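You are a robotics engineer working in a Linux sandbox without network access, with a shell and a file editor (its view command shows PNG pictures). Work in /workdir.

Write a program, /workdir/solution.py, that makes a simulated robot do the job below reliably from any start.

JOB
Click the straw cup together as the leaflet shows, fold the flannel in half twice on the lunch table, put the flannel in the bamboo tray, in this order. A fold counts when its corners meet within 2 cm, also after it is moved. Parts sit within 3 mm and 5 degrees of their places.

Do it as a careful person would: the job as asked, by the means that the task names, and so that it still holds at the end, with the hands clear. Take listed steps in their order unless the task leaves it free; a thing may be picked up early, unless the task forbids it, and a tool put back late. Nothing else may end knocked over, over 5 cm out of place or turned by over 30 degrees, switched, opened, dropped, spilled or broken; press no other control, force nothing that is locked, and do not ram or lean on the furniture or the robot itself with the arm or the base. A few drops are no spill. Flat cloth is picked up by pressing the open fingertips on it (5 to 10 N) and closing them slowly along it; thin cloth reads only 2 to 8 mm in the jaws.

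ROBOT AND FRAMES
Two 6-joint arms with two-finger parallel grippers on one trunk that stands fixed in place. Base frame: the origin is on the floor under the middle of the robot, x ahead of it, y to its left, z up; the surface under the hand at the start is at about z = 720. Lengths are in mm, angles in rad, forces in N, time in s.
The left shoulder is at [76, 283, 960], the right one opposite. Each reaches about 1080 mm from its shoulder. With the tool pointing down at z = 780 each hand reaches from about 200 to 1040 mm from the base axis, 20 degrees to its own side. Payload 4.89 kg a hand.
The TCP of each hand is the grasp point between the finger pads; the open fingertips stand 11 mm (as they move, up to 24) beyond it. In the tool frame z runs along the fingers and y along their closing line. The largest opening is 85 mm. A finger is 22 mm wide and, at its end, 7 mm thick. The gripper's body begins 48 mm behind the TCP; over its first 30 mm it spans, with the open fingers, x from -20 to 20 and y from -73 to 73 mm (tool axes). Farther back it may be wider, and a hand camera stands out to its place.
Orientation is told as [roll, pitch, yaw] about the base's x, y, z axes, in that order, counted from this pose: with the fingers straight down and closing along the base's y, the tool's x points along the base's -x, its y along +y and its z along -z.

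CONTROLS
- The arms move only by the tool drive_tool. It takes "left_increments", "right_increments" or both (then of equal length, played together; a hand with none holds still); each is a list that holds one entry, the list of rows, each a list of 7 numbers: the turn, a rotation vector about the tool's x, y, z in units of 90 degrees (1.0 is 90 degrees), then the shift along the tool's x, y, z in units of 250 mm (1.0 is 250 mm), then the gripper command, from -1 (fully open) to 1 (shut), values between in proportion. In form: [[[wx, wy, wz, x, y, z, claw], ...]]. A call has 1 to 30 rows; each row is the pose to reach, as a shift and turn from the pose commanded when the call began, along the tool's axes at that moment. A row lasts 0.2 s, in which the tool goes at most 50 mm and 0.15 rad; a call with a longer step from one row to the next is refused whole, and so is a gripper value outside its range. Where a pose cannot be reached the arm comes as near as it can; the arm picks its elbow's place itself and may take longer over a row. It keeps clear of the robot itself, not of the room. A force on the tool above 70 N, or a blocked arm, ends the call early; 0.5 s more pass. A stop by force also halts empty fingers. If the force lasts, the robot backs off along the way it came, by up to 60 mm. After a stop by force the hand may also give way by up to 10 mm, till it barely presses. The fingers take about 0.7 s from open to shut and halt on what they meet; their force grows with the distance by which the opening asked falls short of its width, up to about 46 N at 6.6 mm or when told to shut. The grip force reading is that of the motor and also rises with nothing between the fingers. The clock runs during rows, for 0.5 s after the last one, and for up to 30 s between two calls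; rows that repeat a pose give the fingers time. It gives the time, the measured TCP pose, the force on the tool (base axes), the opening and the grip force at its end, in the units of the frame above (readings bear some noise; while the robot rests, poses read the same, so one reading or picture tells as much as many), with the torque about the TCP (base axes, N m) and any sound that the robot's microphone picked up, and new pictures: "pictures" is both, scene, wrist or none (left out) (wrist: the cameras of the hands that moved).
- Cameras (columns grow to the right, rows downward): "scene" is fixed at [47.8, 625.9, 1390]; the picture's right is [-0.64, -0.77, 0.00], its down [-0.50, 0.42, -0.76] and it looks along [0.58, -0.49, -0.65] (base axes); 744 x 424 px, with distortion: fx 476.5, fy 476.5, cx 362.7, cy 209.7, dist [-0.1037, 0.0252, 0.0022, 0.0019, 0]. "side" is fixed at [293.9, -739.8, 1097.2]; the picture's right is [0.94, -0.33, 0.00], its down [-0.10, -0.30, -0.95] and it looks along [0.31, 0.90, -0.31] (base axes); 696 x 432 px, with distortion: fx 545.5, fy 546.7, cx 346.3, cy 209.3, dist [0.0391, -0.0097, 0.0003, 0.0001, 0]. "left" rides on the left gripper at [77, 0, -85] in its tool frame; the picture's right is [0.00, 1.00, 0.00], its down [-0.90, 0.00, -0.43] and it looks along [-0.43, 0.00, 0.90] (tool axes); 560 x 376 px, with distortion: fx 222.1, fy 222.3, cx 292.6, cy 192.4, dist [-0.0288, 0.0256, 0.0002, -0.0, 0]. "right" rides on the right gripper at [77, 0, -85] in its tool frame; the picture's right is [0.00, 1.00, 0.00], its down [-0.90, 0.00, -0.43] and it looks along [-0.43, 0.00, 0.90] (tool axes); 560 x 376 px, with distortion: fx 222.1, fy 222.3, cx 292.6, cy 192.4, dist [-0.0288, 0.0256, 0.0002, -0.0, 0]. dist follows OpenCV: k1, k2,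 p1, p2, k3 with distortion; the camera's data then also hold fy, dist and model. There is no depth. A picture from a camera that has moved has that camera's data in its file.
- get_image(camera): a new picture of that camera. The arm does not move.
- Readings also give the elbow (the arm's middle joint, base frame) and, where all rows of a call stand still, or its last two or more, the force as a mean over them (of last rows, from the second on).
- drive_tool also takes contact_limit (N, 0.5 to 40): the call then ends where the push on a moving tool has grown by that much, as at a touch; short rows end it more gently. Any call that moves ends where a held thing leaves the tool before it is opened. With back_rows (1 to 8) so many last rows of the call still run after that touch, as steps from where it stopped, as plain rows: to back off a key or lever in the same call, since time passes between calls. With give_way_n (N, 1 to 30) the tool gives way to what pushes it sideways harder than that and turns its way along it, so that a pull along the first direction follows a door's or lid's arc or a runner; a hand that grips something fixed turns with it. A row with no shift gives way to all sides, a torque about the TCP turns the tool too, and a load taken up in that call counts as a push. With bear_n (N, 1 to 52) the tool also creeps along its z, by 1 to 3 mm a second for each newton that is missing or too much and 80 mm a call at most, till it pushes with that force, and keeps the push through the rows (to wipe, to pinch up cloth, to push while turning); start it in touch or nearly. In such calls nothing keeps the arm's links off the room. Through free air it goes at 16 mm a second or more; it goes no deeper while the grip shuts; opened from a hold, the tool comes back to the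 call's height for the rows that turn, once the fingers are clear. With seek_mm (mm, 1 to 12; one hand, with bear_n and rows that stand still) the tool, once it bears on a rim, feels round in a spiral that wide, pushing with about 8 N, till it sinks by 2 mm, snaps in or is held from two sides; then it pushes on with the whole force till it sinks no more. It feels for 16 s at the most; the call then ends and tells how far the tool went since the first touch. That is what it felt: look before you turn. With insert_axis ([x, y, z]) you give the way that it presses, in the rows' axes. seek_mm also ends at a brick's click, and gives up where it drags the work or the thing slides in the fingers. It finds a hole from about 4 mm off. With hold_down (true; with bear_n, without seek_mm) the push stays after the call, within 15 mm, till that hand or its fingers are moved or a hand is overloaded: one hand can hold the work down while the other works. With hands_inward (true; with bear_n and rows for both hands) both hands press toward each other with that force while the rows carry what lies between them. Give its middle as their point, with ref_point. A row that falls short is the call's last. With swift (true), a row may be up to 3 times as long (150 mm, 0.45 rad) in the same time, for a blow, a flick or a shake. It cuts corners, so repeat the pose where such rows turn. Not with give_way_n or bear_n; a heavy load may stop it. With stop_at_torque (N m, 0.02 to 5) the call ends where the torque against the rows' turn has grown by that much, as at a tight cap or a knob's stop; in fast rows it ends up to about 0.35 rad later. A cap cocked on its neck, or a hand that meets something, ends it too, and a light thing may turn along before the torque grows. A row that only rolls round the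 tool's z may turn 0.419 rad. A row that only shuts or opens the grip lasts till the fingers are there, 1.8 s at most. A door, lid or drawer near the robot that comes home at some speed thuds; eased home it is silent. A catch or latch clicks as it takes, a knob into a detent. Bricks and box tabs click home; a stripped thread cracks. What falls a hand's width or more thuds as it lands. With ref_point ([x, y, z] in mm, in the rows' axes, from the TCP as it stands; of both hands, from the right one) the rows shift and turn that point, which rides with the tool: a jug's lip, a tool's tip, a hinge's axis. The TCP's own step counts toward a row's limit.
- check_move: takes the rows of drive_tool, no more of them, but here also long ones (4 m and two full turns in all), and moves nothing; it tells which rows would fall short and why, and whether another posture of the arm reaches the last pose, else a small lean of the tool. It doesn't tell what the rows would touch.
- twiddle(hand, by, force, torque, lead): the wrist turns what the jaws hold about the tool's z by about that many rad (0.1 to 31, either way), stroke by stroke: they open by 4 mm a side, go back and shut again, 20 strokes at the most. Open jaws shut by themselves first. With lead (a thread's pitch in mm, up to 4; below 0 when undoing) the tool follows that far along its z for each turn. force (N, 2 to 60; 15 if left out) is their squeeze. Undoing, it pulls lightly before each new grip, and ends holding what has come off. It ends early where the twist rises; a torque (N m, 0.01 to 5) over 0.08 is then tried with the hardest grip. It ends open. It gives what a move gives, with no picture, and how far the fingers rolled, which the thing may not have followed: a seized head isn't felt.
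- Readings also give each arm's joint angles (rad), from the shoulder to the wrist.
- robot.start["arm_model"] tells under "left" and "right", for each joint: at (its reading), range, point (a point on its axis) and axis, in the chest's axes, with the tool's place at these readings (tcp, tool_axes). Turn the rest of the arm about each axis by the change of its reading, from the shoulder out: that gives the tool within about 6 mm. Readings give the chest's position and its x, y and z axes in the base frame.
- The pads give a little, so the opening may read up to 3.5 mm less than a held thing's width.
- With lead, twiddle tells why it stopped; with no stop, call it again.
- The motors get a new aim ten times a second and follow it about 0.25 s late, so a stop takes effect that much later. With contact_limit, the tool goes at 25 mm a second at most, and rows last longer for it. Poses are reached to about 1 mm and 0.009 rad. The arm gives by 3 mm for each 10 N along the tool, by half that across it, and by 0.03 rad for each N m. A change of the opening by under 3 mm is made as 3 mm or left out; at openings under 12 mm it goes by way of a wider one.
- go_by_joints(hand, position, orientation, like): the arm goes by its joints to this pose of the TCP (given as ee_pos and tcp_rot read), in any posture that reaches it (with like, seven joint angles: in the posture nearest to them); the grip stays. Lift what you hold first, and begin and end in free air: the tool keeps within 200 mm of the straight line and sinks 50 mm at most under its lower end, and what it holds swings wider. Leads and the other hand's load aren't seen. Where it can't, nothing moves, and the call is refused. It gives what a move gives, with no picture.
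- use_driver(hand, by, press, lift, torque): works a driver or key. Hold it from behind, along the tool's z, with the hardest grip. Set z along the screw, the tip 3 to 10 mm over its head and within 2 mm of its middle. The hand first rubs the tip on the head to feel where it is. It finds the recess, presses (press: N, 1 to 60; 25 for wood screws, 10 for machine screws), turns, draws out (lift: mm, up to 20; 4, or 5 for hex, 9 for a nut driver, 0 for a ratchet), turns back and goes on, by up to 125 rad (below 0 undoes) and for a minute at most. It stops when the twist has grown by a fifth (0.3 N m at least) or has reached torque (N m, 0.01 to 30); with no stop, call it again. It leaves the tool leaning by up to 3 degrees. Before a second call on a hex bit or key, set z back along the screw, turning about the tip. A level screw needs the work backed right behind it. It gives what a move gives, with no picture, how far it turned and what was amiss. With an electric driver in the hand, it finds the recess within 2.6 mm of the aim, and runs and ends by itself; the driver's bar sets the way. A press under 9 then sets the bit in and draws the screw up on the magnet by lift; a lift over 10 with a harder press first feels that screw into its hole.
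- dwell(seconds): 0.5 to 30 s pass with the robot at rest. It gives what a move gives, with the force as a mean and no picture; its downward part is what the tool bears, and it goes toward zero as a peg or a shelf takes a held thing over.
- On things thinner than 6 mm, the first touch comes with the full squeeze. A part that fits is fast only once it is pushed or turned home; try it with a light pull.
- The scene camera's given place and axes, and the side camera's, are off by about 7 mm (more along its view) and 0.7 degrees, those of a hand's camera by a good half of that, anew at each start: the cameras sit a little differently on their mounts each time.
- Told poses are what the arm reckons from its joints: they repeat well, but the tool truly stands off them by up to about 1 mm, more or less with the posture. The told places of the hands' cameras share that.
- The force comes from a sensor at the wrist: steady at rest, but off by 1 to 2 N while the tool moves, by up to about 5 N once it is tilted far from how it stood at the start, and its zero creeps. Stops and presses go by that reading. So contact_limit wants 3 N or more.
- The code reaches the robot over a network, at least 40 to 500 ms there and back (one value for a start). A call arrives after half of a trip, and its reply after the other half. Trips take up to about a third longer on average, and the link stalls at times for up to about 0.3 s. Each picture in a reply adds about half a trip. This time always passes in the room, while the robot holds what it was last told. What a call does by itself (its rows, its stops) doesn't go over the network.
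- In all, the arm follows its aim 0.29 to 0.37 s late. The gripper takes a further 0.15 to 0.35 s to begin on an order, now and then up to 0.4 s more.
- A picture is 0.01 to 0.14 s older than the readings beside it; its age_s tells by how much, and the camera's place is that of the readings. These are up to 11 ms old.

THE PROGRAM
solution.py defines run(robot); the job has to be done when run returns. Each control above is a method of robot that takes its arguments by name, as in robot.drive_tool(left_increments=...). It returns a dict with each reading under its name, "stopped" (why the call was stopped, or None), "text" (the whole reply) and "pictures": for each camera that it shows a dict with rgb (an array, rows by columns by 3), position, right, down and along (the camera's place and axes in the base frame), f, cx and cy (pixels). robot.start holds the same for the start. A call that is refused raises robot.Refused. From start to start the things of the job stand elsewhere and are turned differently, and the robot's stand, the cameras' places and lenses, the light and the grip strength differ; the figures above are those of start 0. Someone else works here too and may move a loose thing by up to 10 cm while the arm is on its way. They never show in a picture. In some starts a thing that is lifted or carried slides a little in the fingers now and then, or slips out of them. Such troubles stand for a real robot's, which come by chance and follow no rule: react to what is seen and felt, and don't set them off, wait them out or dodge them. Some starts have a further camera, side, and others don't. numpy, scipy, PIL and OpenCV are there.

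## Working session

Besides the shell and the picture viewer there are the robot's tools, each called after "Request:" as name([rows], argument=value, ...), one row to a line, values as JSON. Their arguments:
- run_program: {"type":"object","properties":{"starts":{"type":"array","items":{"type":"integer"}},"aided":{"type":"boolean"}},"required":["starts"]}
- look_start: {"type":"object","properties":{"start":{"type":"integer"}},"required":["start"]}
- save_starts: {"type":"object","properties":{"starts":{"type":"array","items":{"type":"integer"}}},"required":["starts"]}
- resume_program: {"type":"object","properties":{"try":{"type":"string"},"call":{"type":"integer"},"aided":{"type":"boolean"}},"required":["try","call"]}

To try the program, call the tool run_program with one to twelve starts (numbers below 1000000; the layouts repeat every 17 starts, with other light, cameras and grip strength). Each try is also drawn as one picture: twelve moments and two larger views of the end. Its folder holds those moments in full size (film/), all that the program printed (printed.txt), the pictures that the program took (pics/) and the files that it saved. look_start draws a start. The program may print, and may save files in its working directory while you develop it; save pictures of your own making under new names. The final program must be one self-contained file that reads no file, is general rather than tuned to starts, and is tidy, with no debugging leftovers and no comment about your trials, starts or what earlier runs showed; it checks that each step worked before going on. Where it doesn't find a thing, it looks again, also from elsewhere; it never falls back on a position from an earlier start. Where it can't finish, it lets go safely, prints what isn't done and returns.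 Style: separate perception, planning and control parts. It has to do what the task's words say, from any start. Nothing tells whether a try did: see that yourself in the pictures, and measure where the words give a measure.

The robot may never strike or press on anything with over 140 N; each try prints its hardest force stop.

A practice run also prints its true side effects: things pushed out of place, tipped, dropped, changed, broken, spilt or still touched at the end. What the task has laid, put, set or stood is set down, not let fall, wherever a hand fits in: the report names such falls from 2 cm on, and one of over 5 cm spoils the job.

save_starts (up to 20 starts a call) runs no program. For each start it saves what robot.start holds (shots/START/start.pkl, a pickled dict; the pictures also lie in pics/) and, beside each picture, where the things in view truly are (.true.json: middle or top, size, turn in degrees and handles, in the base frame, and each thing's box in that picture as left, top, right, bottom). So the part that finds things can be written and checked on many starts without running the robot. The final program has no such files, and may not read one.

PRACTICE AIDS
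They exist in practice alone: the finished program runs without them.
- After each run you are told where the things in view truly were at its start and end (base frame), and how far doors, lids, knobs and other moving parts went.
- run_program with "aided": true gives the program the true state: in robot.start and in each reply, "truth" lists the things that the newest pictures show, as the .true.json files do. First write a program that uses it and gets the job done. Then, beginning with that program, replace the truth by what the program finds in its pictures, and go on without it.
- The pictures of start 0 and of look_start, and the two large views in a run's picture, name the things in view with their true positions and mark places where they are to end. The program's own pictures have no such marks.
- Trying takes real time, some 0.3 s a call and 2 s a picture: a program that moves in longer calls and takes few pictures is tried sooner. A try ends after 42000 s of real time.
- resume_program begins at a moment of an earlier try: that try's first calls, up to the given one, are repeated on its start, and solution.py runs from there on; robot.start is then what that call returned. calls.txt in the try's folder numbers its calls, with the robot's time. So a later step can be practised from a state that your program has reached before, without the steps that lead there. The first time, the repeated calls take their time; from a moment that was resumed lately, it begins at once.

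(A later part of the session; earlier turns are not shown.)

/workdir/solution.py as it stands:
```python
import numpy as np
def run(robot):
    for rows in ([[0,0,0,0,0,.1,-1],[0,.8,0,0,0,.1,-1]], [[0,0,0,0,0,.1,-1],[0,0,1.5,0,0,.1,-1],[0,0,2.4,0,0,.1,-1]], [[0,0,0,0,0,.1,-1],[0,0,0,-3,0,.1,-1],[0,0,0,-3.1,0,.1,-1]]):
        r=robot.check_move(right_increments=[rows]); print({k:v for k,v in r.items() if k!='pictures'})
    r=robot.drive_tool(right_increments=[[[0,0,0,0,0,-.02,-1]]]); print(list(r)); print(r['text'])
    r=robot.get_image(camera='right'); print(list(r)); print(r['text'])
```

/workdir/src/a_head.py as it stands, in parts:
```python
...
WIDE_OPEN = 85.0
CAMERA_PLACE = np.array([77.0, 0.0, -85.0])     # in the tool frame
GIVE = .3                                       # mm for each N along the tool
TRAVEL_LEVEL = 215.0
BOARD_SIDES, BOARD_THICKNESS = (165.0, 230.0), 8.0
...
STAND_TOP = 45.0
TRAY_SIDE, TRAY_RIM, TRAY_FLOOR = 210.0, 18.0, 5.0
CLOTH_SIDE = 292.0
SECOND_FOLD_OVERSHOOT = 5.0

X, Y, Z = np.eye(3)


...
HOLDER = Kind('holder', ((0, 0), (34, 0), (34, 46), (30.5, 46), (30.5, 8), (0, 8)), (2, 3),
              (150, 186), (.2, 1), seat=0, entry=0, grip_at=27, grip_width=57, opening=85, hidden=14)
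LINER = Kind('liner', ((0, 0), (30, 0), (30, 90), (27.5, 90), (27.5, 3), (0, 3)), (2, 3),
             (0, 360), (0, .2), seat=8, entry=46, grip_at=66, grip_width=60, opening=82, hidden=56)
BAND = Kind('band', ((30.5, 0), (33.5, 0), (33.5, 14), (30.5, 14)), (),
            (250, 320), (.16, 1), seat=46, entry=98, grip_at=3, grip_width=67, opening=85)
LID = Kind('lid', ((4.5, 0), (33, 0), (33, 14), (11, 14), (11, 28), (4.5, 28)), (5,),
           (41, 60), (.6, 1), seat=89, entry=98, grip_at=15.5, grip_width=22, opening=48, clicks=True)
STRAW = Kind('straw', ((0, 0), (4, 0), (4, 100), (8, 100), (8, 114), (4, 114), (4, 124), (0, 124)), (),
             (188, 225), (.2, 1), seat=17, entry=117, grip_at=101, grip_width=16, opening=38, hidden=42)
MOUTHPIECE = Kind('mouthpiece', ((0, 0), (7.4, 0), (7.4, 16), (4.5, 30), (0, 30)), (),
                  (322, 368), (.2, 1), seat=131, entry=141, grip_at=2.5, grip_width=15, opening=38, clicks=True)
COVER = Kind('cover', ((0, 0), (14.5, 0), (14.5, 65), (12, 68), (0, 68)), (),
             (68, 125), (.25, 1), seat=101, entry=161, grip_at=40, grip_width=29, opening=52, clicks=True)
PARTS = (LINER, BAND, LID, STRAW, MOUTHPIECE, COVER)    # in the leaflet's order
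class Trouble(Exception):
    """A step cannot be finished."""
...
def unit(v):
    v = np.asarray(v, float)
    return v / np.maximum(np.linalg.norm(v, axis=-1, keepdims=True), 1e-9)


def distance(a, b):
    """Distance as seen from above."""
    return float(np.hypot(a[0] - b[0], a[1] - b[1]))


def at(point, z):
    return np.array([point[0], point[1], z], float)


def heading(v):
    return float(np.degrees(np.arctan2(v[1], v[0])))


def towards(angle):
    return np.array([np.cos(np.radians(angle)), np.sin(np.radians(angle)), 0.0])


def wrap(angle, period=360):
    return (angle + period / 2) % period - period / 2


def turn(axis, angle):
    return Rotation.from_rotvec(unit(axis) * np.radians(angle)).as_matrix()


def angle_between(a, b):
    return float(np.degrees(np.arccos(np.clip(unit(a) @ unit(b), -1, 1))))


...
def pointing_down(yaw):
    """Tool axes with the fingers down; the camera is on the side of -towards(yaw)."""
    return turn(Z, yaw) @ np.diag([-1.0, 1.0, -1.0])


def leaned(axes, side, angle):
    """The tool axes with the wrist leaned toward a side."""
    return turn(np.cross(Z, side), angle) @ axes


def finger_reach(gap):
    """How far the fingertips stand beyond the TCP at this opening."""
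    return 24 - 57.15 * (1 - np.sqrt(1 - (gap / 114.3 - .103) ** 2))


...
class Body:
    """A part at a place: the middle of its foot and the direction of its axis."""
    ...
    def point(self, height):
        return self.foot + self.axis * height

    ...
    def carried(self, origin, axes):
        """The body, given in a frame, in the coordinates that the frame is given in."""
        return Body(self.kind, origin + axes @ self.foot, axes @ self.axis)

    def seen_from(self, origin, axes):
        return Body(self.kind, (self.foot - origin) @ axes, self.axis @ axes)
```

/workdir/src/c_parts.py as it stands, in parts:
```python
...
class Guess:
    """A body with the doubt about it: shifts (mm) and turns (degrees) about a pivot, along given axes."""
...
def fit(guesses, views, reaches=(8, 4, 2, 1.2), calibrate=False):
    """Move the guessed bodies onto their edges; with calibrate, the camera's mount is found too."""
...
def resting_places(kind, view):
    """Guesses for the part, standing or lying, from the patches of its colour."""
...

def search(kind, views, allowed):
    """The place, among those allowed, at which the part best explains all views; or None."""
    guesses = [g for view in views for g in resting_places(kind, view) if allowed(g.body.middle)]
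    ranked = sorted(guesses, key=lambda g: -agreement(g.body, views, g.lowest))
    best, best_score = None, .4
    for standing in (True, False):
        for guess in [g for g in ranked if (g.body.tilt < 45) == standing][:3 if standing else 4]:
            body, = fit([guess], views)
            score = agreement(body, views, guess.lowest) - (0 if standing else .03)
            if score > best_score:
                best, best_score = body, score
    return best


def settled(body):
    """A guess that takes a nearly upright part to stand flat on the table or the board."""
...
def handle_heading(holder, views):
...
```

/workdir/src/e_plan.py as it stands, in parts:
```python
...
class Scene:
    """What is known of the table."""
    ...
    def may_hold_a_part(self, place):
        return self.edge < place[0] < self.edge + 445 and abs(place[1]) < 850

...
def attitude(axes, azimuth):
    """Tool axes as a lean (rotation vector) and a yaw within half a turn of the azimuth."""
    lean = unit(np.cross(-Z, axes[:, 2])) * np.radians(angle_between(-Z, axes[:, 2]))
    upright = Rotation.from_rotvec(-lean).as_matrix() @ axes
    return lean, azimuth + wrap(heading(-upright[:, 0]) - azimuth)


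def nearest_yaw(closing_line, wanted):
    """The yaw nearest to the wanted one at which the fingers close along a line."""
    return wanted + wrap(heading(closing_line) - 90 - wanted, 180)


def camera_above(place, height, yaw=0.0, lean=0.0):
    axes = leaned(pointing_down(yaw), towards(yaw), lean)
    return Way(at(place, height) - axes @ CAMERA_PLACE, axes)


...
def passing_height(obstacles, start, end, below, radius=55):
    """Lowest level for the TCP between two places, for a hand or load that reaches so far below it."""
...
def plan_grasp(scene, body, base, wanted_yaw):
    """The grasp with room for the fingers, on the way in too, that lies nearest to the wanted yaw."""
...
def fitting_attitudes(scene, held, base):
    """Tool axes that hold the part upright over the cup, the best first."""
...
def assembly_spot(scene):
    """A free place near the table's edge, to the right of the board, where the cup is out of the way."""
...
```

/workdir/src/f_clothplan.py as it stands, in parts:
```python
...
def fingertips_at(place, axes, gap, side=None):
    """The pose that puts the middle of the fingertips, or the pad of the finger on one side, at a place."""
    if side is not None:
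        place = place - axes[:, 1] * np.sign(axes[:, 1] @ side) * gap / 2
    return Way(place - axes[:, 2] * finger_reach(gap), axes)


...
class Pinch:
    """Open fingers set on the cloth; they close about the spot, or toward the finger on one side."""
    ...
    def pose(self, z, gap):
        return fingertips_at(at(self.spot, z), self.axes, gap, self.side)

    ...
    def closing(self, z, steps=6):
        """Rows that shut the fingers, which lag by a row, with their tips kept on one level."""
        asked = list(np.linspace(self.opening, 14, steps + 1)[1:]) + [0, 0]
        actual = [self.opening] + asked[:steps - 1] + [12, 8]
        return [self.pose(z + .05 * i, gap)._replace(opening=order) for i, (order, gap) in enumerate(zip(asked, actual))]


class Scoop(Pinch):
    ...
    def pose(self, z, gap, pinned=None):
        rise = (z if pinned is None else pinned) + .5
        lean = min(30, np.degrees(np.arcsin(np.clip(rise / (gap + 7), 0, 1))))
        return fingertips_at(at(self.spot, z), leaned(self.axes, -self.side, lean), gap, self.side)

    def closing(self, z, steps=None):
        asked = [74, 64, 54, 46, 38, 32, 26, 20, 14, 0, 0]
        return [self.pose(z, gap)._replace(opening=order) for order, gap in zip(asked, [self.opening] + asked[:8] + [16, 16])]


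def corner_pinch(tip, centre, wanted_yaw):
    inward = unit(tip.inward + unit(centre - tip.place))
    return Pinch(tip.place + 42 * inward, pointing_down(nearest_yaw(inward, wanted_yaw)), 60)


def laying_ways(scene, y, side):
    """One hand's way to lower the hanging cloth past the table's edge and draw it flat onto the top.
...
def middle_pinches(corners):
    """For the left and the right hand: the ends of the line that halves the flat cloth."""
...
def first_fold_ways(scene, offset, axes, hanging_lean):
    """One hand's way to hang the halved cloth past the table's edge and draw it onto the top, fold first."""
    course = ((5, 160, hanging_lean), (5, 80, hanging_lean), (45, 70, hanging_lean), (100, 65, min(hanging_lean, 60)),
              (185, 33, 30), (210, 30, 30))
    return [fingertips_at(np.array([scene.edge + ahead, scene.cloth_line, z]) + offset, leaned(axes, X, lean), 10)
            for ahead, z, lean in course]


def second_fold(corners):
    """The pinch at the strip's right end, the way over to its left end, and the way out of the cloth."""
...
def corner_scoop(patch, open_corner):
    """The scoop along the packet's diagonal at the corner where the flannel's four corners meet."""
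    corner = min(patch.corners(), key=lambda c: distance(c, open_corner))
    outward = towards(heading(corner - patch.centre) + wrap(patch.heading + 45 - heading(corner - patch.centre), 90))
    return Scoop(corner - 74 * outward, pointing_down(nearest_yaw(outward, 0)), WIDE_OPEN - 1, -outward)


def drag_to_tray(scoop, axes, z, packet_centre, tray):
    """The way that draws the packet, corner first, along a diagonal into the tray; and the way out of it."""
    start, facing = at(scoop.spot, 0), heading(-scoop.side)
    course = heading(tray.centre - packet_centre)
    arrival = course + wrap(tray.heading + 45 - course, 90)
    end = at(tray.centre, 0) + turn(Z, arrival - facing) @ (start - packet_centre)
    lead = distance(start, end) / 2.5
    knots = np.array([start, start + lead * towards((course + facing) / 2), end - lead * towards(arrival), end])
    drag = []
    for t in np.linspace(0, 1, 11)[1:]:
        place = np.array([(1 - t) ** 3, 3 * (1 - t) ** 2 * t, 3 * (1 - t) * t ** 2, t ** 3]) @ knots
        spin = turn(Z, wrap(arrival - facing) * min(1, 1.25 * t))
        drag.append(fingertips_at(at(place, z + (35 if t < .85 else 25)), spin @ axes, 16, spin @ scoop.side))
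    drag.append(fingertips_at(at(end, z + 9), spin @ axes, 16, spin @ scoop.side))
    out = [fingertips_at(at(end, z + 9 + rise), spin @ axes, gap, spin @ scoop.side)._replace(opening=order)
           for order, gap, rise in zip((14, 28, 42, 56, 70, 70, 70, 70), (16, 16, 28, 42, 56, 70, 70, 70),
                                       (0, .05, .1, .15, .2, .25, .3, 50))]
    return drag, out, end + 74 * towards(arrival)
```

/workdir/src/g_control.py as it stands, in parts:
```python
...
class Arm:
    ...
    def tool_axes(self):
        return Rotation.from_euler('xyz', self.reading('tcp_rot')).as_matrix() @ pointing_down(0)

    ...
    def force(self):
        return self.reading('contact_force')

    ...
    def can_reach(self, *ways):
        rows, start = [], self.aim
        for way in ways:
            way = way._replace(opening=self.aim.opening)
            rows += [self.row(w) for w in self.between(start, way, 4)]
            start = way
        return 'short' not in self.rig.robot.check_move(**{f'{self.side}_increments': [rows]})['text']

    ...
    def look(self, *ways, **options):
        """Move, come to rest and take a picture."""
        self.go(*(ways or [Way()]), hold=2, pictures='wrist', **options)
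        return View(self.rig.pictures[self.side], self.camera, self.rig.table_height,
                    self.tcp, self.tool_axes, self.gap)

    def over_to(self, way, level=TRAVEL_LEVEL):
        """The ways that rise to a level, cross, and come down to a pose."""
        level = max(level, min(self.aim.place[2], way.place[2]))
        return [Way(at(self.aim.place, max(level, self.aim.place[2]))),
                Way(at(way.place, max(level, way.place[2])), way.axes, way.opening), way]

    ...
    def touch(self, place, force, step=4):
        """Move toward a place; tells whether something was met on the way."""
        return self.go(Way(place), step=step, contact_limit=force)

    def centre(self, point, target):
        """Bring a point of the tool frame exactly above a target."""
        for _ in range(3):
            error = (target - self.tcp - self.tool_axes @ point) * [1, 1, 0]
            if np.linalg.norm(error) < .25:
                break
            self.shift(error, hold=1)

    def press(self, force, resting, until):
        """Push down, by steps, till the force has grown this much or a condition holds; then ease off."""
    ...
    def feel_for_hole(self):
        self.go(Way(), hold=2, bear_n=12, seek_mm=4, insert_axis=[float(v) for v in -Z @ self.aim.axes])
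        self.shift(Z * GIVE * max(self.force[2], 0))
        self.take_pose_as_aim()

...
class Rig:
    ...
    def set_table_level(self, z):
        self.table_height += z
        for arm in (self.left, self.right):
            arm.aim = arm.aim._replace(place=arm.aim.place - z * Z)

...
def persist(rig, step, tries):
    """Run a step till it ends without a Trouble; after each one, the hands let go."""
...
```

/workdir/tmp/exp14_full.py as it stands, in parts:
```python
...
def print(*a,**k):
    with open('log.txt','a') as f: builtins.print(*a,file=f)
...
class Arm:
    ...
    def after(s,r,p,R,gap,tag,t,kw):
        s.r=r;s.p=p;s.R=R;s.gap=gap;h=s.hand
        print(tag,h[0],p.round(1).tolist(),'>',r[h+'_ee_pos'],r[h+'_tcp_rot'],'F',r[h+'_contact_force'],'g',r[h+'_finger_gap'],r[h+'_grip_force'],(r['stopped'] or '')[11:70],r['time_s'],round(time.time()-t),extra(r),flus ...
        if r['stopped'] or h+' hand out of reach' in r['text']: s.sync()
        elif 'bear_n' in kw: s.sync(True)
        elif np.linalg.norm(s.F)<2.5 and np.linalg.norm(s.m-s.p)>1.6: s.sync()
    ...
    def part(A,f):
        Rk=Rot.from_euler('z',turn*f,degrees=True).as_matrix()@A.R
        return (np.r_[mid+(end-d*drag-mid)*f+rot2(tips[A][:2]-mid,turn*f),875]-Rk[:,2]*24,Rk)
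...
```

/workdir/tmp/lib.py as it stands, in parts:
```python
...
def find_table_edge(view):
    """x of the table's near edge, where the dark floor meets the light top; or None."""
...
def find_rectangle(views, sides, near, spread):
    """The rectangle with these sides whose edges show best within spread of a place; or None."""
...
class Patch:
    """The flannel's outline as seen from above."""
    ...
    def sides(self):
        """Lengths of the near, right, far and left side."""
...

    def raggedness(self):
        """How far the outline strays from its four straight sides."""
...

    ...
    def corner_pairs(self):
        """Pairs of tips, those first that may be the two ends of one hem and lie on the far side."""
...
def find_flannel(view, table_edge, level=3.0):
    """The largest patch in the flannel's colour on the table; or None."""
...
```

```bash
cd /workdir && cat > src/h_cup.py <<'EOF'
# ---------------------------------------------------------------------------
# The job: the cup
# ---------------------------------------------------------------------------

class CupJob:
    """The right hand moves the holder off the flannel's strip of table and builds the cup in it."""

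    LOOKOUTS = ((600, -210, 0, 0), (600, -210, 0, 25), (520, -480, 0, 15), (650, -50, 30, 10), (600, -350, -70, 10))
    MATE = {LINER: HOLDER, BAND: LINER, LID: LINER, STRAW: LID, MOUTHPIECE: STRAW, COVER: LID}

    def __init__(self, rig, scene):
        self.rig, self.arm, self.scene = rig, rig.right, scene
        self.spot = None
        self.ruled_out = {kind: [] for kind in (HOLDER,) + PARTS}

    @property
    def cup(self):
        return self.scene.bodies[HOLDER].foot

    # Finding things

    def overviews(self):
        """Ever more pictures from high up."""
        views = []
        for x, y, yaw, lean in self.LOOKOUTS:
            way = Way(np.array([x, y, 335.0]), leaned(pointing_down(yaw), towards(yaw), lean), self.arm.aim.opening)
            views.append(self.arm.look(*self.arm.over_to(way)))
            yield views

    def search(self, kind, views):
        return search(kind, views, lambda place: self.scene.may_hold_a_part(place)
                      and all(distance(place, other) > 20 for other in self.ruled_out[kind]))

    def search_widely(self, kind):
        for views in self.overviews():
            body = self.search(kind, views[-1:])
            if body:
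                return body
        raise Trouble(f'the {kind.name} is nowhere to be seen')

    def survey(self):
        """Find the table's edge, the parts and the board; then gauge the table's height and the camera."""
        scene = self.scene
        for views in self.overviews():
            scene.edge = scene.edge or find_table_edge(views[-1])
            if scene.edge and len(views) > 1:
                found = {kind: scene.bodies.get(kind) or self.search(kind, views[-2:]) for kind in self.ruled_out}
                scene.bodies = {kind: body for kind, body in found.items() if body}
                if len(scene.bodies) > 3:
                    middle = np.median([body.foot for body in scene.bodies.values()], 0)
                    scene.board = find_rectangle(views, BOARD_SIDES, at(middle, BOARD_THICKNESS), 130)
                if scene.board and len(scene.bodies) == len(found):
                    break
        if not scene.board or HOLDER not in scene.bodies:
            raise Trouble('the holder or the board with the parts is nowhere to be seen')
        self.spot = assembly_spot(scene)
        self.gauge_table()
        self.gauge_camera()
        straw = scene.bodies.get(STRAW)
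        if straw and straw.tilt < 20:
            scene.stand = at(straw.point(STAND_TOP - BOARD_THICKNESS), 0)

    def gauge_table(self):
        arm = self.arm
        arm.go(*arm.over_to(Way(at(self.spot, 50), pointing_down(0), 14)))
        if not arm.touch(at(self.spot, 0), 4):
            raise Trouble('the table is not where it was seen')
        level = arm.tcp[2] - finger_reach(arm.gap)
        if abs(level) > 2.5:
            self.rig.set_table_level(level)

    def gauge_camera(self):
        """Views from three sides tell how the camera sits on the hand, and just where the parts are."""
        arm, scene = self.arm, self.scene
        middle = np.mean([body.foot for body in scene.bodies.values()], 0)
        views = [arm.look(*arm.over_to(camera_above(middle, 275, heading(middle - arm.base) + yaw, 10)
                                       ._replace(opening=WIDE_OPEN), 185))
                 for yaw in (-90, 0, 90)]
        guesses = [Guess(body, (15, 15, 5), (8, 8, 8), lowest=0 if body.tilt > 40 else None)
                   for body in scene.bodies.values()]
        bodies = fit([settled(body) for body in fit(guesses, views, calibrate=True)], views, (2, 1.2), calibrate=True)
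        scene.bodies = {body.kind: body for body in bodies}
        scene.handles = handle_heading(scene.bodies[HOLDER], views)

    def look_closely(self, kind):
        """Find a loose part in two pictures from just above it; where it has gone, follow it."""
        arm, scene = self.arm, self.scene
        for _ in range(4):
            if kind not in scene.bodies:
                scene.bodies[kind] = self.search_widely(kind)
            body = scene.bodies[kind]
            grasp = plan_grasp(scene, body, arm.base, arm.yaw)
            axes = pointing_down(attitude(grasp.axes, heading(body.foot - arm.base))[1])
            aside = body.middle - axes @ CAMERA_PLACE
            obstacles = scene.obstacles()
            level = passing_height(obstacles, aside, body.middle, 30)
            crossing = max(level, passing_height(obstacles, arm.aim.place, aside, 45))
            views = [arm.look(*arm.over_to(Way(at(aside, level), axes, max(kind.opening, 60)), crossing)),
                     arm.look(Way(at(body.middle, level)))]
            found = search(kind, views, lambda place: distance(place, body.middle) < 130, body)
            if found is None:
                self.ruled_out[kind] = self.ruled_out[kind][-1:] + [scene.bodies.pop(kind).middle]
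                continue
            scene.bodies[kind], = fit([settled(found)], views, (2, 1.2))
            if kind is HOLDER:
                scene.handles = handle_heading(found, views)
            if distance(found.middle, body.middle) < 25:
                self.ruled_out[kind] = []
                return scene.bodies[kind]
        raise Trouble(f'the {kind.name} cannot be found from near by')

    def place_cup(self, place):
        for kind in [HOLDER] + self.scene.in_cup:
            self.scene.bodies[kind] = Body(kind, at(place, kind.seat), Z)

    def sight_cup(self, kind, axes_for_cup, below):
        """Find a part of the cup with the camera right above it; gives the picture.

        The hand or its load reaches so far below the TCP.
        """
        arm, scene = self.arm, self.scene
        lowest = kind.grip_at - 2 if kind is STRAW else kind.hidden
        for _ in range(3):
            axes = axes_for_cup()
            obstacles = scene.obstacles(*[k for k in PARTS if k not in scene.in_cup and k not in scene.bodies])
            place = self.cup - axes @ CAMERA_PLACE
            level = max(scene.cup_top + 18 + below, passing_height(obstacles, place, self.cup, below + 6))
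            crossing = max(level, passing_height(obstacles, arm.aim.place, place, below + 6))
            view = arm.look(*arm.over_to(Way(at(place, level), axes), crossing), step=30)
            body, = fit([Guess(scene.bodies[kind], (8, 8, 0), lowest=lowest)], [view], (4, 2, 1.2))
            if agreement(body, [view], lowest) > .3 and distance(body.foot, self.cup) < 5:
                self.place_cup(body.foot)
                return view
            holder = search(HOLDER, [view], lambda p: distance(p, self.cup) < 140) or self.search_widely(HOLDER)
            if distance(holder.foot, self.cup) > 15:
                scene.handles = handle_heading(holder, [view])
            self.place_cup(holder.foot)
        raise Trouble(f'the {kind.name} is not to be seen in the cup')

    def check_cup(self, kind):
        self.arm.go(Way(opening=WIDE_OPEN))
        self.sight_cup(kind, lambda: pointing_down(self.arm.yaw), 24)

    # Handling things

    def reach_for(self, kind):
        """Bring the open fingers round a loose part; gives the part and the grasp."""
        arm, scene = self.arm, self.scene
        for _ in range(3):
            body = self.look_closely(kind)
            grasp = plan_grasp(scene, body, arm.base, arm.yaw)
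            lying = body.tilt > 40
            above = grasp.place - grasp.axes[:, 2] * (2 * kind.radius if lying else kind.height - kind.grip_at + 6)
            level = passing_height(scene.obstacles(), above, above, 30) + 60 * lying
            arm.go(*arm.over_to(Way(above, grasp.axes, kind.opening), level), step=30)
            if not arm.touch(grasp.place, 6, step=5):
                view = arm.look()
                seen, = fit([Guess(body, (3, 3, 0), lowest=0 if lying else None)], [view], (4, 2, 1.2))
                if distance(seen.foot, body.foot) < 3 and agreement(seen, [view], 0 if lying else None) > .3:
                    return body, grasp
            arm.go(Way(above), Way(at(above, max(level, above[2]))), step=25)
        raise Trouble(f'the {kind.name} does not stay where it is seen')

    def holds(self, kind):
        return abs(self.arm.gap - kind.grip_width) < 3

    def move_holder(self):
        """Carry the empty holder, low and lightly held, to the assembly spot."""
        arm, scene = self.arm, self.scene
        for _ in range(3):
            holder, grasp = self.reach_for(HOLDER)
            arm.go(Way(opening=HOLDER.grip_width + 6), hold=2, lenient=True)
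            arm.go(Way(opening=HOLDER.grip_width - 1), hold=2, lenient=True)
            self.spot, obstacles, below = assembly_spot(scene), scene.obstacles(HOLDER), grasp.place[2] - holder.foot[2]
            corner = np.array([self.spot[0], holder.foot[1], 0])
            level = max(passing_height(obstacles, a, b, below) for a, b in ((holder.foot, corner), (corner, self.spot)))
            lengthwise = pointing_down(nearest_yaw(X, arm.yaw))
            arm.go(Way(at(holder.foot, level)), Way(at(corner, level)), Way(axes=lengthwise), Way(at(self.spot, level)),
                   Way(at(self.spot, below + 6)), step=35)
            arm.touch(at(self.spot, below - 1), 4, step=3)
            arm.go(Way(opening=WIDE_OPEN), lenient=True)
            scene.bodies[HOLDER], scene.handles = Body(HOLDER, self.spot, Z), 90.0
            if distance(self.look_closely(HOLDER).foot, self.spot) < 60:
                return
        raise Trouble('the holder cannot be carried aside')

    def pick_up(self, kind):
        """Gives the part in the tool frame, and the grasp."""
        arm = self.arm
        body, grasp = self.reach_for(kind)
        arm.go(Way(opening=0), hold=1, lenient=True)
        if not self.holds(kind):
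            raise Trouble(f'the {kind.name} is not between the fingers')
        held = body.seen_from(arm.tcp, arm.tool_axes)
        axis = unit(held.axis * [1, 0, 1])
        return Body(kind, held.point(kind.grip_at) * [1, 0, 1] - axis * kind.grip_at, axis), grasp

    def bring_over_cup(self, held):
        """Carry the part to the cup and look at both; gives the part in the tool frame anew."""
        arm, scene, kind = self.arm, self.scene, held.kind
        below = held.foot[2]
        if angle_between(held.axis, -Z) < 30:
            view = self.sight_cup(self.MATE[kind], lambda: fitting_attitudes(scene, held, arm.base)[0], below)
        else:
            level = scene.cup_top + 70 + kind.grip_at
            arm.go(Way(at(arm.aim.place, level)), step=25)
            for axes in fitting_attitudes(scene, held, arm.base):
                ways = [Way(at(self.cup, z) - axes @ held.foot, axes) for z in (level - kind.grip_at, kind.seat - 8)]
                if arm.can_reach(*ways):
                    break
            else:
                raise Trouble(f'the arm cannot hold the {kind.name} upright over the cup')
            view = arm.look(ways[0], step=30)
        if not self.holds(kind):
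            raise Trouble(f'the {kind.name} has slipped out of the fingers')
        guess = Guess(held.carried(view.tcp, view.tool_axes), (1, .15, 2), (.2, 2, 0), view.tool_axes,
                      pivot=kind.grip_at + 5, lowest=0)
        return fit([guess], [view], (4, 2, 1.2))[0].seen_from(view.tcp, view.tool_axes)

    def lower_into_cup(self, held):
        """Tells whether the part went past the rim that it enters."""
        arm, kind = self.arm, held.kind
        axis = arm.aim.axes @ held.axis
        axes = turn(np.cross(axis, Z), angle_between(axis, Z)) @ arm.aim.axes
        offset = -axes @ held.foot

        def entered():
            return (arm.tcp + arm.tool_axes @ held.foot)[2] < (kind.entry + kind.seat) / 2

        arm.go(Way(at(self.cup + offset, arm.aim.place[2]), axes), Way(at(self.cup, self.scene.cup_top + 16) + offset),
               step=25)
        if not arm.touch(at(self.cup, kind.entry + 3) + offset, 5, step=5):
            arm.centre(held.foot, self.cup)
            if not arm.touch(at(arm.aim.place, kind.seat - 10 + offset[2]), 9, step=4):
                raise Trouble(f'the {kind.name} met nothing where the cup should be')
        if not entered():
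            arm.feel_for_hole()
            if entered():
                arm.touch(at(arm.aim.place, kind.seat - 10 + offset[2]), 9, step=4)
        if not self.holds(kind):
            raise Trouble(f'the {kind.name} has slipped out of the fingers')
        return entered()

    def press_from_above(self, kind, done):
        """Push a part that sits loosely in the cup home with the fingertips on its top."""
        arm = self.arm
        rim = max(r for r, h in kind.section if h == kind.height)
        gap = 2 * rim - 9 if rim > 20 else 0
        top = kind.seat + kind.height + finger_reach(gap)
        arm.go(*arm.over_to(Way(at(self.cup, top + 22), pointing_down(nearest_yaw(towards(self.scene.handles + 90), 0)),
                                gap), top + 60), hold=1)
        resting = arm.force[2]
        if not arm.touch(at(self.cup, top - 6), 6):
            raise Trouble(f'the {kind.name} is not on the cup')
        arm.press(PRESS_FORCE, resting, done)
        standing_out = arm.tcp[2] - top
        arm.shift(40 * Z)
        if standing_out > 3 and not done():
            raise Trouble(f'the {kind.name} does not go home')

    def add(self, kind):
        """Fit the next part."""
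        arm, scene, clicks = self.arm, self.scene, self.rig.clicks

        def clicked():
            return self.rig.clicks > clicks

        if kind not in scene.in_cup:
            if kind not in scene.bodies or scene.bodies[kind].tilt > 40:
                self.check_cup(self.MATE[kind])
            held, grasp = self.pick_up(kind)
            loose = scene.bodies.pop(kind)
            try:
                for remaining in (2, 1, 0):
                    held = self.bring_over_cup(held)
                    resting = arm.force[2]
                    if self.lower_into_cup(held):
                        break
                    arm.shift(25 * Z, step=15)
                    if not remaining:
                        raise Trouble(f'the {kind.name} catches on the rim')
            except Trouble:
                self.put_back(loose, grasp)
                raise
            upright = angle_between(held.axis, -Z) < 30
            arm.press(PRESS_FORCE if upright else 14, resting, clicked)
            scene.in_cup.append(kind)
            self.place_cup(self.cup)
            arm.go(Way(opening=kind.opening), hold=1, lenient=True)
            away = -arm.aim.axes[:, 2] * (kind.height - kind.grip_at + 15 if upright else kind.radius + 25)
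            arm.go(Way(arm.aim.place + away), Way(arm.aim.place + away + (0 if upright else 80) * Z), step=20)
            if clicked() or upright and not kind.clicks:
                return
        self.press_from_above(kind, clicked)

    def put_back(self, loose, grasp):
        """After a mishap: take a part that is still held back to above its old place."""
        arm = self.arm
        if self.holds(loose.kind):
            lift = STAND_TOP + 5 if loose.kind is STRAW else 15
            level = self.scene.cup_top + loose.kind.grip_at + 50
            arm.go(*arm.over_to(Way(grasp.place + lift * Z, grasp.axes), level), step=30, lenient=True)
        if self.holds(loose.kind) or distance(arm.tcp, loose.middle) < 40:
            self.scene.bodies[loose.kind] = loose

    def assemble(self):
        for kind in PARTS:
            persist(self.rig, lambda: self.add(kind), 4)
        self.check_cup(COVER)


EOF
cat > src/i_flannel.py <<'EOF'
# ---------------------------------------------------------------------------
# The job: the flannel
# ---------------------------------------------------------------------------

class FlannelJob:
    """Both hands spread the flannel and fold it once; the left one folds it again and takes it to the tray."""

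    def __init__(self, rig, scene):
        self.rig, self.scene, self.left, self.right = rig, scene, rig.left, rig.right
        self.sides = {rig.left: 1, rig.right: -1}
        self.patch = None           # the flannel as last seen
        self.open_corner = None     # where its four corners lie once it is folded

    def spot(self, ahead, aside=0.0, z=0.0):
        """A place counted from the table's edge and the middle of the free strip."""
        return np.array([self.scene.edge + ahead, self.scene.cloth_line + aside, z])

    def park(self, arm):
        side = self.sides[arm]
        if side * (arm.aim.place[1] - self.scene.cloth_line) < 290 or arm.aim.place[2] < TRAVEL_LEVEL:
            arm.go(*arm.over_to(Way(self.spot(200, side * 320, 250), pointing_down(0), WIDE_OPEN)))

    def look_down(self, arm, place, height):
        self.park(self.right if arm is self.left else self.left)
        offset = at(place, 0) - arm.base
        place = arm.base + unit(offset) * min(np.linalg.norm(offset), 770)
        return arm.look(*arm.over_to(camera_above(place, height, 0, 10)._replace(opening=WIDE_OPEN), 150))

    def observe(self, arm, near, level=3.0, height=400.0):
        """Find the whole flannel, from above; level is how high its outline lies."""
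        for shift in (0, 0, 0, 200 * Y, -400 * Y):
            patch = find_flannel(self.look_down(arm, near + shift, height), self.scene.edge, level)
            if patch and patch.whole:
                self.patch = patch
                return patch
            near, height = patch.centre if patch else near + shift, min(height + 35, 470)
        raise Trouble('the flannel is not to be seen as a whole')

    def pinch(self, pinches, force=10.0):
        """Set the open fingers on the cloth and close them along it."""
        drive, level = self.rig.drive, {}
        drive({arm: arm.over_to(p.pose(28, p.opening)._replace(opening=p.opening), 130) for arm, p in pinches.items()})
        for arm, p in pinches.items():
            if not arm.touch(p.pose(-6, p.opening).place, 3.5):
                raise Trouble('the fingers met nothing where the flannel should be')
            level[arm] = p.height(arm.tcp) - GIVE * force
        drive({arm: [p.pose(level[arm] + .5, p.opening), p.pose(level[arm], p.opening)] + p.closing(level[arm])
               for arm, p in pinches.items()}, hold=1, lenient=True)
        drive({arm: [p.pose(28, 10)] for arm, p in pinches.items()}, step=15)
        self.check_hold(*pinches)

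    @staticmethod
    def check_hold(*arms):
        if min(arm.gap for arm in arms) < 1.5:
            raise Trouble('the flannel is not between the fingers')

    def release(self, arms, opening):
        """Open the fingers where they are, and draw them back out of the cloth."""
        self.rig.drive({arm: [Way(arm.aim.place + i * Z, None, opening) for i in range(4)]
                        + [Way(arm.aim.place - 30 * arm.aim.axes[:, 2] + 5 * Z),
                           Way(arm.aim.place - 30 * arm.aim.axes[:, 2] + 60 * Z, pointing_down(arm.yaw))]
                        for arm in arms})

    def slide(self, start, goal, spin=0.0):
        """Push the cloth over the table under the open fingertips."""
        arm = self.left
        arm.go(*arm.over_to(Way(at(start, 75), pointing_down(70), WIDE_OPEN)))
        if not arm.touch(at(start, 8), 4):
            raise Trouble('the fingers met nothing where the flannel should be')
        z = arm.tcp[2] - 1.5
        arm.go(Way(at(start, z)), Way(at(goal, z), pointing_down(70 + spin)), Way(at(goal, z + 4)), step=20)
        arm.shift(50 * Z)

    def corners_to_lift(self):
        """Two neighbouring corners, the right one first, after bringing them within reach of both hands."""
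        goal = self.spot(180, -15)
        for remaining in (2, 1, 0):
            pairs = self.patch.corner_pairs()
            if not pairs:
                raise Trouble('the flannel shows no two corners')
            right, left = sorted(pairs[0], key=lambda tip: tip.place[1])
            askew = heading(left.place - right.place) - 90
            if not remaining or abs(askew) < 50 and distance(self.patch.centre, goal) < 90:
                return right, left
            self.slide(self.patch.centre, goal, np.clip(-askew, -45, 45))
            self.observe(self.left, goal + 25 * X, height=360)

    def lay_out(self):
        """Lift the flannel by two corners, let it hang out and draw it flat onto the table."""
        drive = self.rig.drive
        tips = self.corners_to_lift()
        self.park(self.left)
        for arm, tip in zip((self.right, self.left), tips):
            self.pinch({arm: corner_pinch(tip, self.patch.centre, self.sides[arm], arm.base)}, 9)
        drive({arm: [Way(at(arm.aim.place, 160)), Way(self.spot(155, side * 95, 350), pointing_down(-70 * side))]
               for arm, side in self.sides.items()}, step=35)
        drive({arm: [Way(self.spot(155, side * 165, 350))] for arm, side in self.sides.items()},
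              step=3, contact_limit=3)
        self.check_hold(*self.sides)
        drive({arm: laying_ways(self.scene, arm.tcp[1] - 3 * side, side) for arm, side in self.sides.items()}, step=28)
        self.release(self.sides, 30)

    def spread(self):
        self.observe(self.left, self.patch.centre if self.patch else self.spot(250, 140))
        self.lay_out()
        patch = self.observe(self.right, self.spot(245))
        if patch.area < .92 * CLOTH_SIDE ** 2 or np.abs(patch.sides() - CLOTH_SIDE).max() > 25:
            raise Trouble('the flannel does not lie flat')

    def fold_once(self):
        """Lift the flannel by its middle line, so that the halves hang together, and lay it down."""
        drive, corners = self.rig.drive, self.patch.corners()
        self.pinch(dict(zip(self.sides, middle_pinches(corners))))
        straighten = turn(Z, 90 - heading(corners[0] - corners[1]))
        middle = (self.left.aim.place + self.right.aim.place) / 2
        ways = {arm: first_fold_ways(self.scene, straighten @ (arm.aim.place - middle) * [1, 1, 0],
                                     straighten @ arm.aim.axes, HANGING_LEAN[arm.side]) for arm in self.sides}
        drive({arm: [Way(at(arm.aim.place, 170)), w[0]] for arm, w in ways.items()}, step=25, hold=3)
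        self.check_hold(*self.sides)
        drive({arm: w[1:3] for arm, w in ways.items()}, step=15)
        drive({arm: w[3:] for arm, w in ways.items()}, step=20)
        self.check_hold(*self.sides)
        self.release(self.sides, 36)
        near, right, far, left = self.observe(self.right, self.spot(165), 7, 330).sides()
        if max(abs(near - CLOTH_SIDE), abs(far - CLOTH_SIDE)) > 30 or max(abs(right - 143), abs(left - 143)) > 25:
            raise Trouble('the halves of the flannel do not lie on each other')

    def fold_again(self):
        """Carry the strip's right end over onto its left end."""
        arm, corners = self.left, self.patch.corners()
        pinch, over, out = second_fold(corners)
        self.park(self.right)
        self.pinch({arm: pinch}, 11)
        arm.go(*over, step=20)
        self.check_hold(arm)
        arm.go(*out, step=20)
        self.open_corner = corners[0]
        packet = self.observe(arm, (corners[0] + corners[2]) / 2 + 70 * Y, 12, 300)
        if np.abs(packet.sides() - 152).max() > 30:
            raise Trouble('the quarters of the flannel do not lie on each other')

    def fold(self):
        persist(self.rig, self.spread, 4)
        self.fold_once()
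        self.fold_again()

    def find_tray(self):
        near = self.spot(235, 350, TRAY_RIM)
        for shift, height in ((0, 400), (-60 * X, 440), (80 * Y + 60 * X, 440)):
            view = self.look_down(self.left, near + shift, height)
            tray = find_rectangle([view], (TRAY_SIDE,) * 2, near, 180)
            if tray:
                return tray
        raise Trouble('the tray is nowhere to be seen')

    def scoop_up(self, scoop):
        """Clamp all four layers near the open corner; gives the height of the packet's top."""
        arm = self.left
        arm.go(*arm.over_to(scoop.pose(38, scoop.opening, 18)._replace(opening=scoop.opening), 130))
        if not arm.touch(arm.aim.place - 30 * Z, 4):
            raise Trouble('the fingers met nothing where the flannel should be')
        top = 38 + arm.tcp[2] - scoop.pose(38, scoop.opening, 18).place[2] - 1.5
        arm.go(*scoop.closing(top), hold=1, lenient=True)
        self.check_hold(arm)
        return top

    def put_in_tray(self):
        """Draw the packet by its open corner, so that the layers cannot shift there, into the tray."""
        arm = self.left
        tray = self.find_tray()
        for _ in range(3):
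            packet = self.observe(arm, self.patch.centre, 12, 300)
            if lies_in(packet, tray):
                return
            scoop = corner_scoop(packet, self.open_corner)
            top = self.scoop_up(scoop)
            carrying = leaned(arm.aim.axes, scoop.side, 40)
            drag, out, self.open_corner = drag_to_tray(scoop, carrying, top, packet.centre, tray)
            arm.go(Way(arm.aim.place + 10 * Z), fingertips_at(at(scoop.spot, top + 25), carrying, 16, scoop.side),
                   step=10)
            arm.go(*drag, step=22)
            arm.go(*out, step=20)
            self.patch.centre = at(tray.centre, 0)
            tray = self.find_tray()
        raise Trouble('the flannel does not come to lie in the tray')


EOF
cat > src/j_run.py <<'EOF'
# ---------------------------------------------------------------------------
# The whole job
# ---------------------------------------------------------------------------

def run(robot):
    rig, scene = Rig(robot), Scene()
    cup, flannel = CupJob(rig, scene), FlannelJob(rig, scene)
    steps = (('find the things', cup.survey, 2, True),
             ('clear the holder out of the way', cup.move_holder, 3, True),
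             ('click the cup together', cup.assemble, 1, False),
             ('fold the flannel twice', flannel.fold, 2, True),
             ('put the flannel in the tray', flannel.put_in_tray, 2, True))
    rig.left.go(*rig.left.over_to(Way(np.array([560.0, 330, 335]), pointing_down(0), WIDE_OPEN)), lenient=True)
    for index, (name, step, tries, needed_later) in enumerate(steps):
        try:
            persist(rig, step, tries)
        except Trouble as trouble:
            print(f'Not done: {name} ({trouble}).')
            if needed_later:
                for later in steps[index + 1:]:
                    print(f'Not done: {later[0]}.')
                return
EOF
python3 - <<'EOF'
import re
def sub(f,a,b):
    s=open(f).read(); assert a in s,(f,a); open(f,'w').write(s.replace(a,b))
sub('/workdir/src/a_head.py',"SECOND_FOLD_OVERSHOOT = 5.0\n","SECOND_FOLD_OVERSHOOT = 5.0\nHANGING_LEAN = {'left': 80.0, 'right': 60.0}\nPRESS_FORCE = 50.0\n")
sub('/workdir/src/a_head.py',"TRAY_SIDE, TRAY_RIM, TRAY_FLOOR = 210.0, 18.0, 5.0","TRAY_SIDE, TRAY_RIM = 204.0, 18.0")
sub('/workdir/src/a_head.py',"seat=101, entry=161","seat=101, entry=117")
sub('/workdir/src/c_parts.py','''def search(kind, views, allowed):
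    """The place, among those allowed, at which the part best explains all views; or None."""
    guesses = [g for view in views for g in resting_places(kind, view) if allowed(g.body.middle)]
''','''def search(kind, views, allowed, last_seen=None):
    """The place, among those allowed, at which the part best explains all views; or None."""
    guesses = [g for view in views for g in resting_places(kind, view) if allowed(g.body.middle)]
    if last_seen:
        guesses.append(Guess(last_seen, (10, 10, 4), (6, 6, 10), lowest=0 if last_seen.tilt > 45 else None))
''')
sub('/workdir/src/f_clothplan.py','''def corner_pinch(tip, centre, wanted_yaw):
    inward = unit(tip.inward + unit(centre - tip.place))
    return Pinch(tip.place + 42 * inward, pointing_down(nearest_yaw(inward, wanted_yaw)), 60)
''','''def corner_pinch(tip, centre, side, base):
    """Along the corner's diagonal, so that it points outward when the cloth is laid; side is 1 for the left hand."""
    inward = unit(tip.inward + unit(centre - tip.place))
    yaw = heading(inward) + 90 * side
    if abs(wrap(yaw - heading(tip.place - base))) > 155:
        yaw += 180
    return Pinch(tip.place + 42 * inward, pointing_down(yaw), 60)
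''')
sub('/workdir/src/f_clothplan.py','''def drag_to_tray(''','''def lies_in(patch, tray):
    return np.abs((patch.border - tray.centre) @ turn(Z, tray.heading))[:, :2].max() < TRAY_SIDE / 2 + 3


def drag_to_tray(''')
EOF
cat > tmp/dbg.py <<'EOF'


# ======== debugging tail ========
import time as _time, builtins as _b, traceback as _tb
np.set_printoptions(precision=1, suppress=True, linewidth=250)
_T = {}; _T0 = _time.time(); _RIG = []
_TN = dict(holder='holder', liner='liner', band='band', lid='lid', straw='blue', mouthpiece='mouth', cover='green')
def log(*a):
    with open('log.txt', 'a') as f: _b.print(*a, file=f)
def _truth(n):
    return next((t for k, t in _T.items() if n in k), None)
def _l(v, d=1): return np.round(np.asarray(v, float), d).tolist()
def _fmt(x):
    if isinstance(x, Kind): return x.name
    if isinstance(x, Body):
        t = _truth(_TN[x.kind.name]); s = f'{x.kind.name} mid {_l(x.middle)} ax {_l(x.axis, 3)}'
        if t and np.linalg.norm(x.foot) > 250:
            s += f" ERR {_l(x.point(36 if x.kind is HOLDER else x.kind.height / 2) - np.array(t['centre']) + 720 * Z)} tilt {x.tilt:.0f}/{t['tilt']}"
        return s
    if isinstance(x, Way): return f'Way({_l(x.place)} yaw {attitude(x.axes, 0)[1]:.0f} lean {angle_between(-Z, x.axes[:, 2]):.0f})'
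    if isinstance(x, Patch): return f'Patch(whole {x.whole} area {x.area / 292 ** 2:.3f} c {_l(x.centre[:2], 0)} hd {x.heading:.1f} sides {_l(x.sides(), 0)} rag {x.raggedness():.0f} corners {_l(x.corners()[:, :2], 0)})'
    if isinstance(x, Rectangle): return f'Rect({_l(x.centre)} {x.heading})'
    if isinstance(x, Tip): return f'Tip({_l(x.place[:2], 0)} {heading(x.inward):.0f} f{x.fault:.0f})'
    if isinstance(x, (tuple, list)): return '(' + ', '.join(_fmt(y) for y in x) + ')'
    if isinstance(x, np.ndarray): return str(_l(x))
    if isinstance(x, float): return f'{x:.2f}'
    if isinstance(x, Arm): return x.side
    if isinstance(x, (int, bool, str, type(None), np.bool_)): return str(x)
    return '.'
def _cloth(tag):
    t = _truth('flannel')
    if t:
        C = np.array(t['own_corners']); log(f'   CLOTH {tag}', _l(C - 720 * Z, 0), 'open', t['lies_open'], 'top', t['top_z'] - 720, 'c', t['centre'][:2], 'max', round(max(distance(a, b) for a in C for b in C)))
def _trace(owner, name, after=None):
    f = owner[name] if isinstance(owner, dict) else getattr(owner, name)
    def g(*a, **k):
        if not isinstance(owner, dict): log(f'>> {name}', *(_fmt(x) for x in a[1:]))
        try: r = f(*a, **k)
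        except Trouble as e:
            log(f'!! {name}: {e}'); raise
        if r is not None or isinstance(owner, dict): log(f'<< {name}', _fmt(a[0]) if isinstance(owner, dict) else '', _fmt(r))
        if after: after(a, r)
        return r
    if isinstance(owner, dict): owner[name] = g
    else: setattr(owner, name, g)
_play = Rig._play
def _play2(s, poses, **o):
    r = _play(s, poses, **o); R = s.readings
    for t in R.get('truth', []): _T[t['name']] = t
    extra = ' | '.join(l for l in R['text'].split('\n') if not any(k in l.split(':')[0] for k in ('time_s', 'ee_pos', 'tcp_rot', 'contact_force', 'mean force', 'ft_torque', 'finger_gap', 'grip_force', 'joint angles', 'elbow', 'joints allow', 'chest', 'stops so far', 'stopped')))
    for a, w in poses.items():
        log(f"   {R['time_s']} {a.side[0]} n{len(w)} {_l(w[-1].place)} > {_l(a.tcp)} y{a.yaw:.0f} l{angle_between(-Z, a.tool_axes[:, 2]):.0f} F{_l(a.force)} g{a.gap}/{R[a.side + '_grip_force']}", *o.values(), (r or '')[:75], extra)
    return r
Rig._play = _play2
def _parts(a, r):
    for n, k in _TN.items():
        t = _truth(k)
        if t: log('   TRUE', n, _l(np.array(t['centre']) - 720 * Z, 0), t['yaw'], t['tilt'], _l(np.array(t['foot_top_z']) - 720, 0))
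def _one(a, r):
    k = a[1].kind if isinstance(a[1], Body) else a[1]; arm = a[0].arm
    if isinstance(r, Body): log('   HELD', _fmt(r.carried(arm.tcp, arm.tool_axes)))
    else: log('   SEEN', _fmt(a[0].scene.bodies[k]))
def _surveyed(a, r):
    s = a[0].scene; t = _truth('lunch'); log('   EDGE', s.edge, t and s.edge - t['top'][0], 'board', _fmt(s.board), _truth('board') and _truth('board')['centre'], 'mount', _l(a[0].arm.camera.mount * [1, 1, 1, 57, 57, 57], 2), 'table', a[0].rig.table_height)
    for b in s.bodies.values(): log('   SEEN', _fmt(b))
_ag = agreement
def _ag2(b, views, lowest=None):
    import sys
    r = _ag(b, views, lowest)
    if sys._getframe(1).f_code.co_name in ('sight_cup', 'reach_for'): log(f'   AGREE {r:.2f}', _fmt(b))
    return r
agreement = _ag2
for _n in ('search', 'find_flannel', 'find_rectangle'): _trace(globals(), _n)
_trace(CupJob, 'survey', _surveyed); _trace(CupJob, 'bring_over_cup', _one); _trace(CupJob, 'assemble', _parts); _trace(CupJob, 'sight_cup', _one)
for _n in ('look_closely', 'reach_for', 'move_holder', 'pick_up', 'lower_into_cup', 'press_from_above', 'add', 'put_back', 'search_widely'): _trace(CupJob, _n)
for _n in ('let_go', 'feel_for_hole', 'press'): _trace(Arm, _n)
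_trace(FlannelJob, 'observe', lambda a, r: _cloth('seen'))
for _n in ('corners_to_lift', 'spread', 'fold_once', 'fold_again', 'put_in_tray', 'scoop_up', 'pinch'): _trace(FlannelJob, _n)
_trace(FlannelJob, 'find_tray', lambda a, r: log('   TRUE tray', _truth('bamboo') and (_truth('bamboo')['centre'], _truth('bamboo')['yaw'] % 90)))
_run = run
def run(robot):
    for t in robot.start.get('truth', []): _T[t['name']] = t
    try: _MAIN(robot)
    except Exception: log(_tb.format_exc()); raise
    finally: log('REAL', round(_time.time() - _T0))
_MAIN = _run
EOF
cat > tmp/build.py <<'EOF'
import glob,sys
src=''.join(open(f).read() for f in sorted(glob.glob('/workdir/src/[a-y]_*.py')))
for extra in sys.argv[1:]: src+=open(f'/workdir/tmp/{extra}.py').read()
open('/workdir/solution.py','w').write(src); compile(src,'solution.py','exec'); print(len(src.split('\n')),'lines')
EOF
cat > tmp/cuponly.py <<'EOF'
FlannelJob.fold = lambda s: None
FlannelJob.put_in_tray = lambda s: None
EOF
python3 tmp/build.py dbg cuponly; python3 -m pyflakes solution.py 2>/dev/null | head; python3 -c "import solution"
```

```text
1756 lines
```

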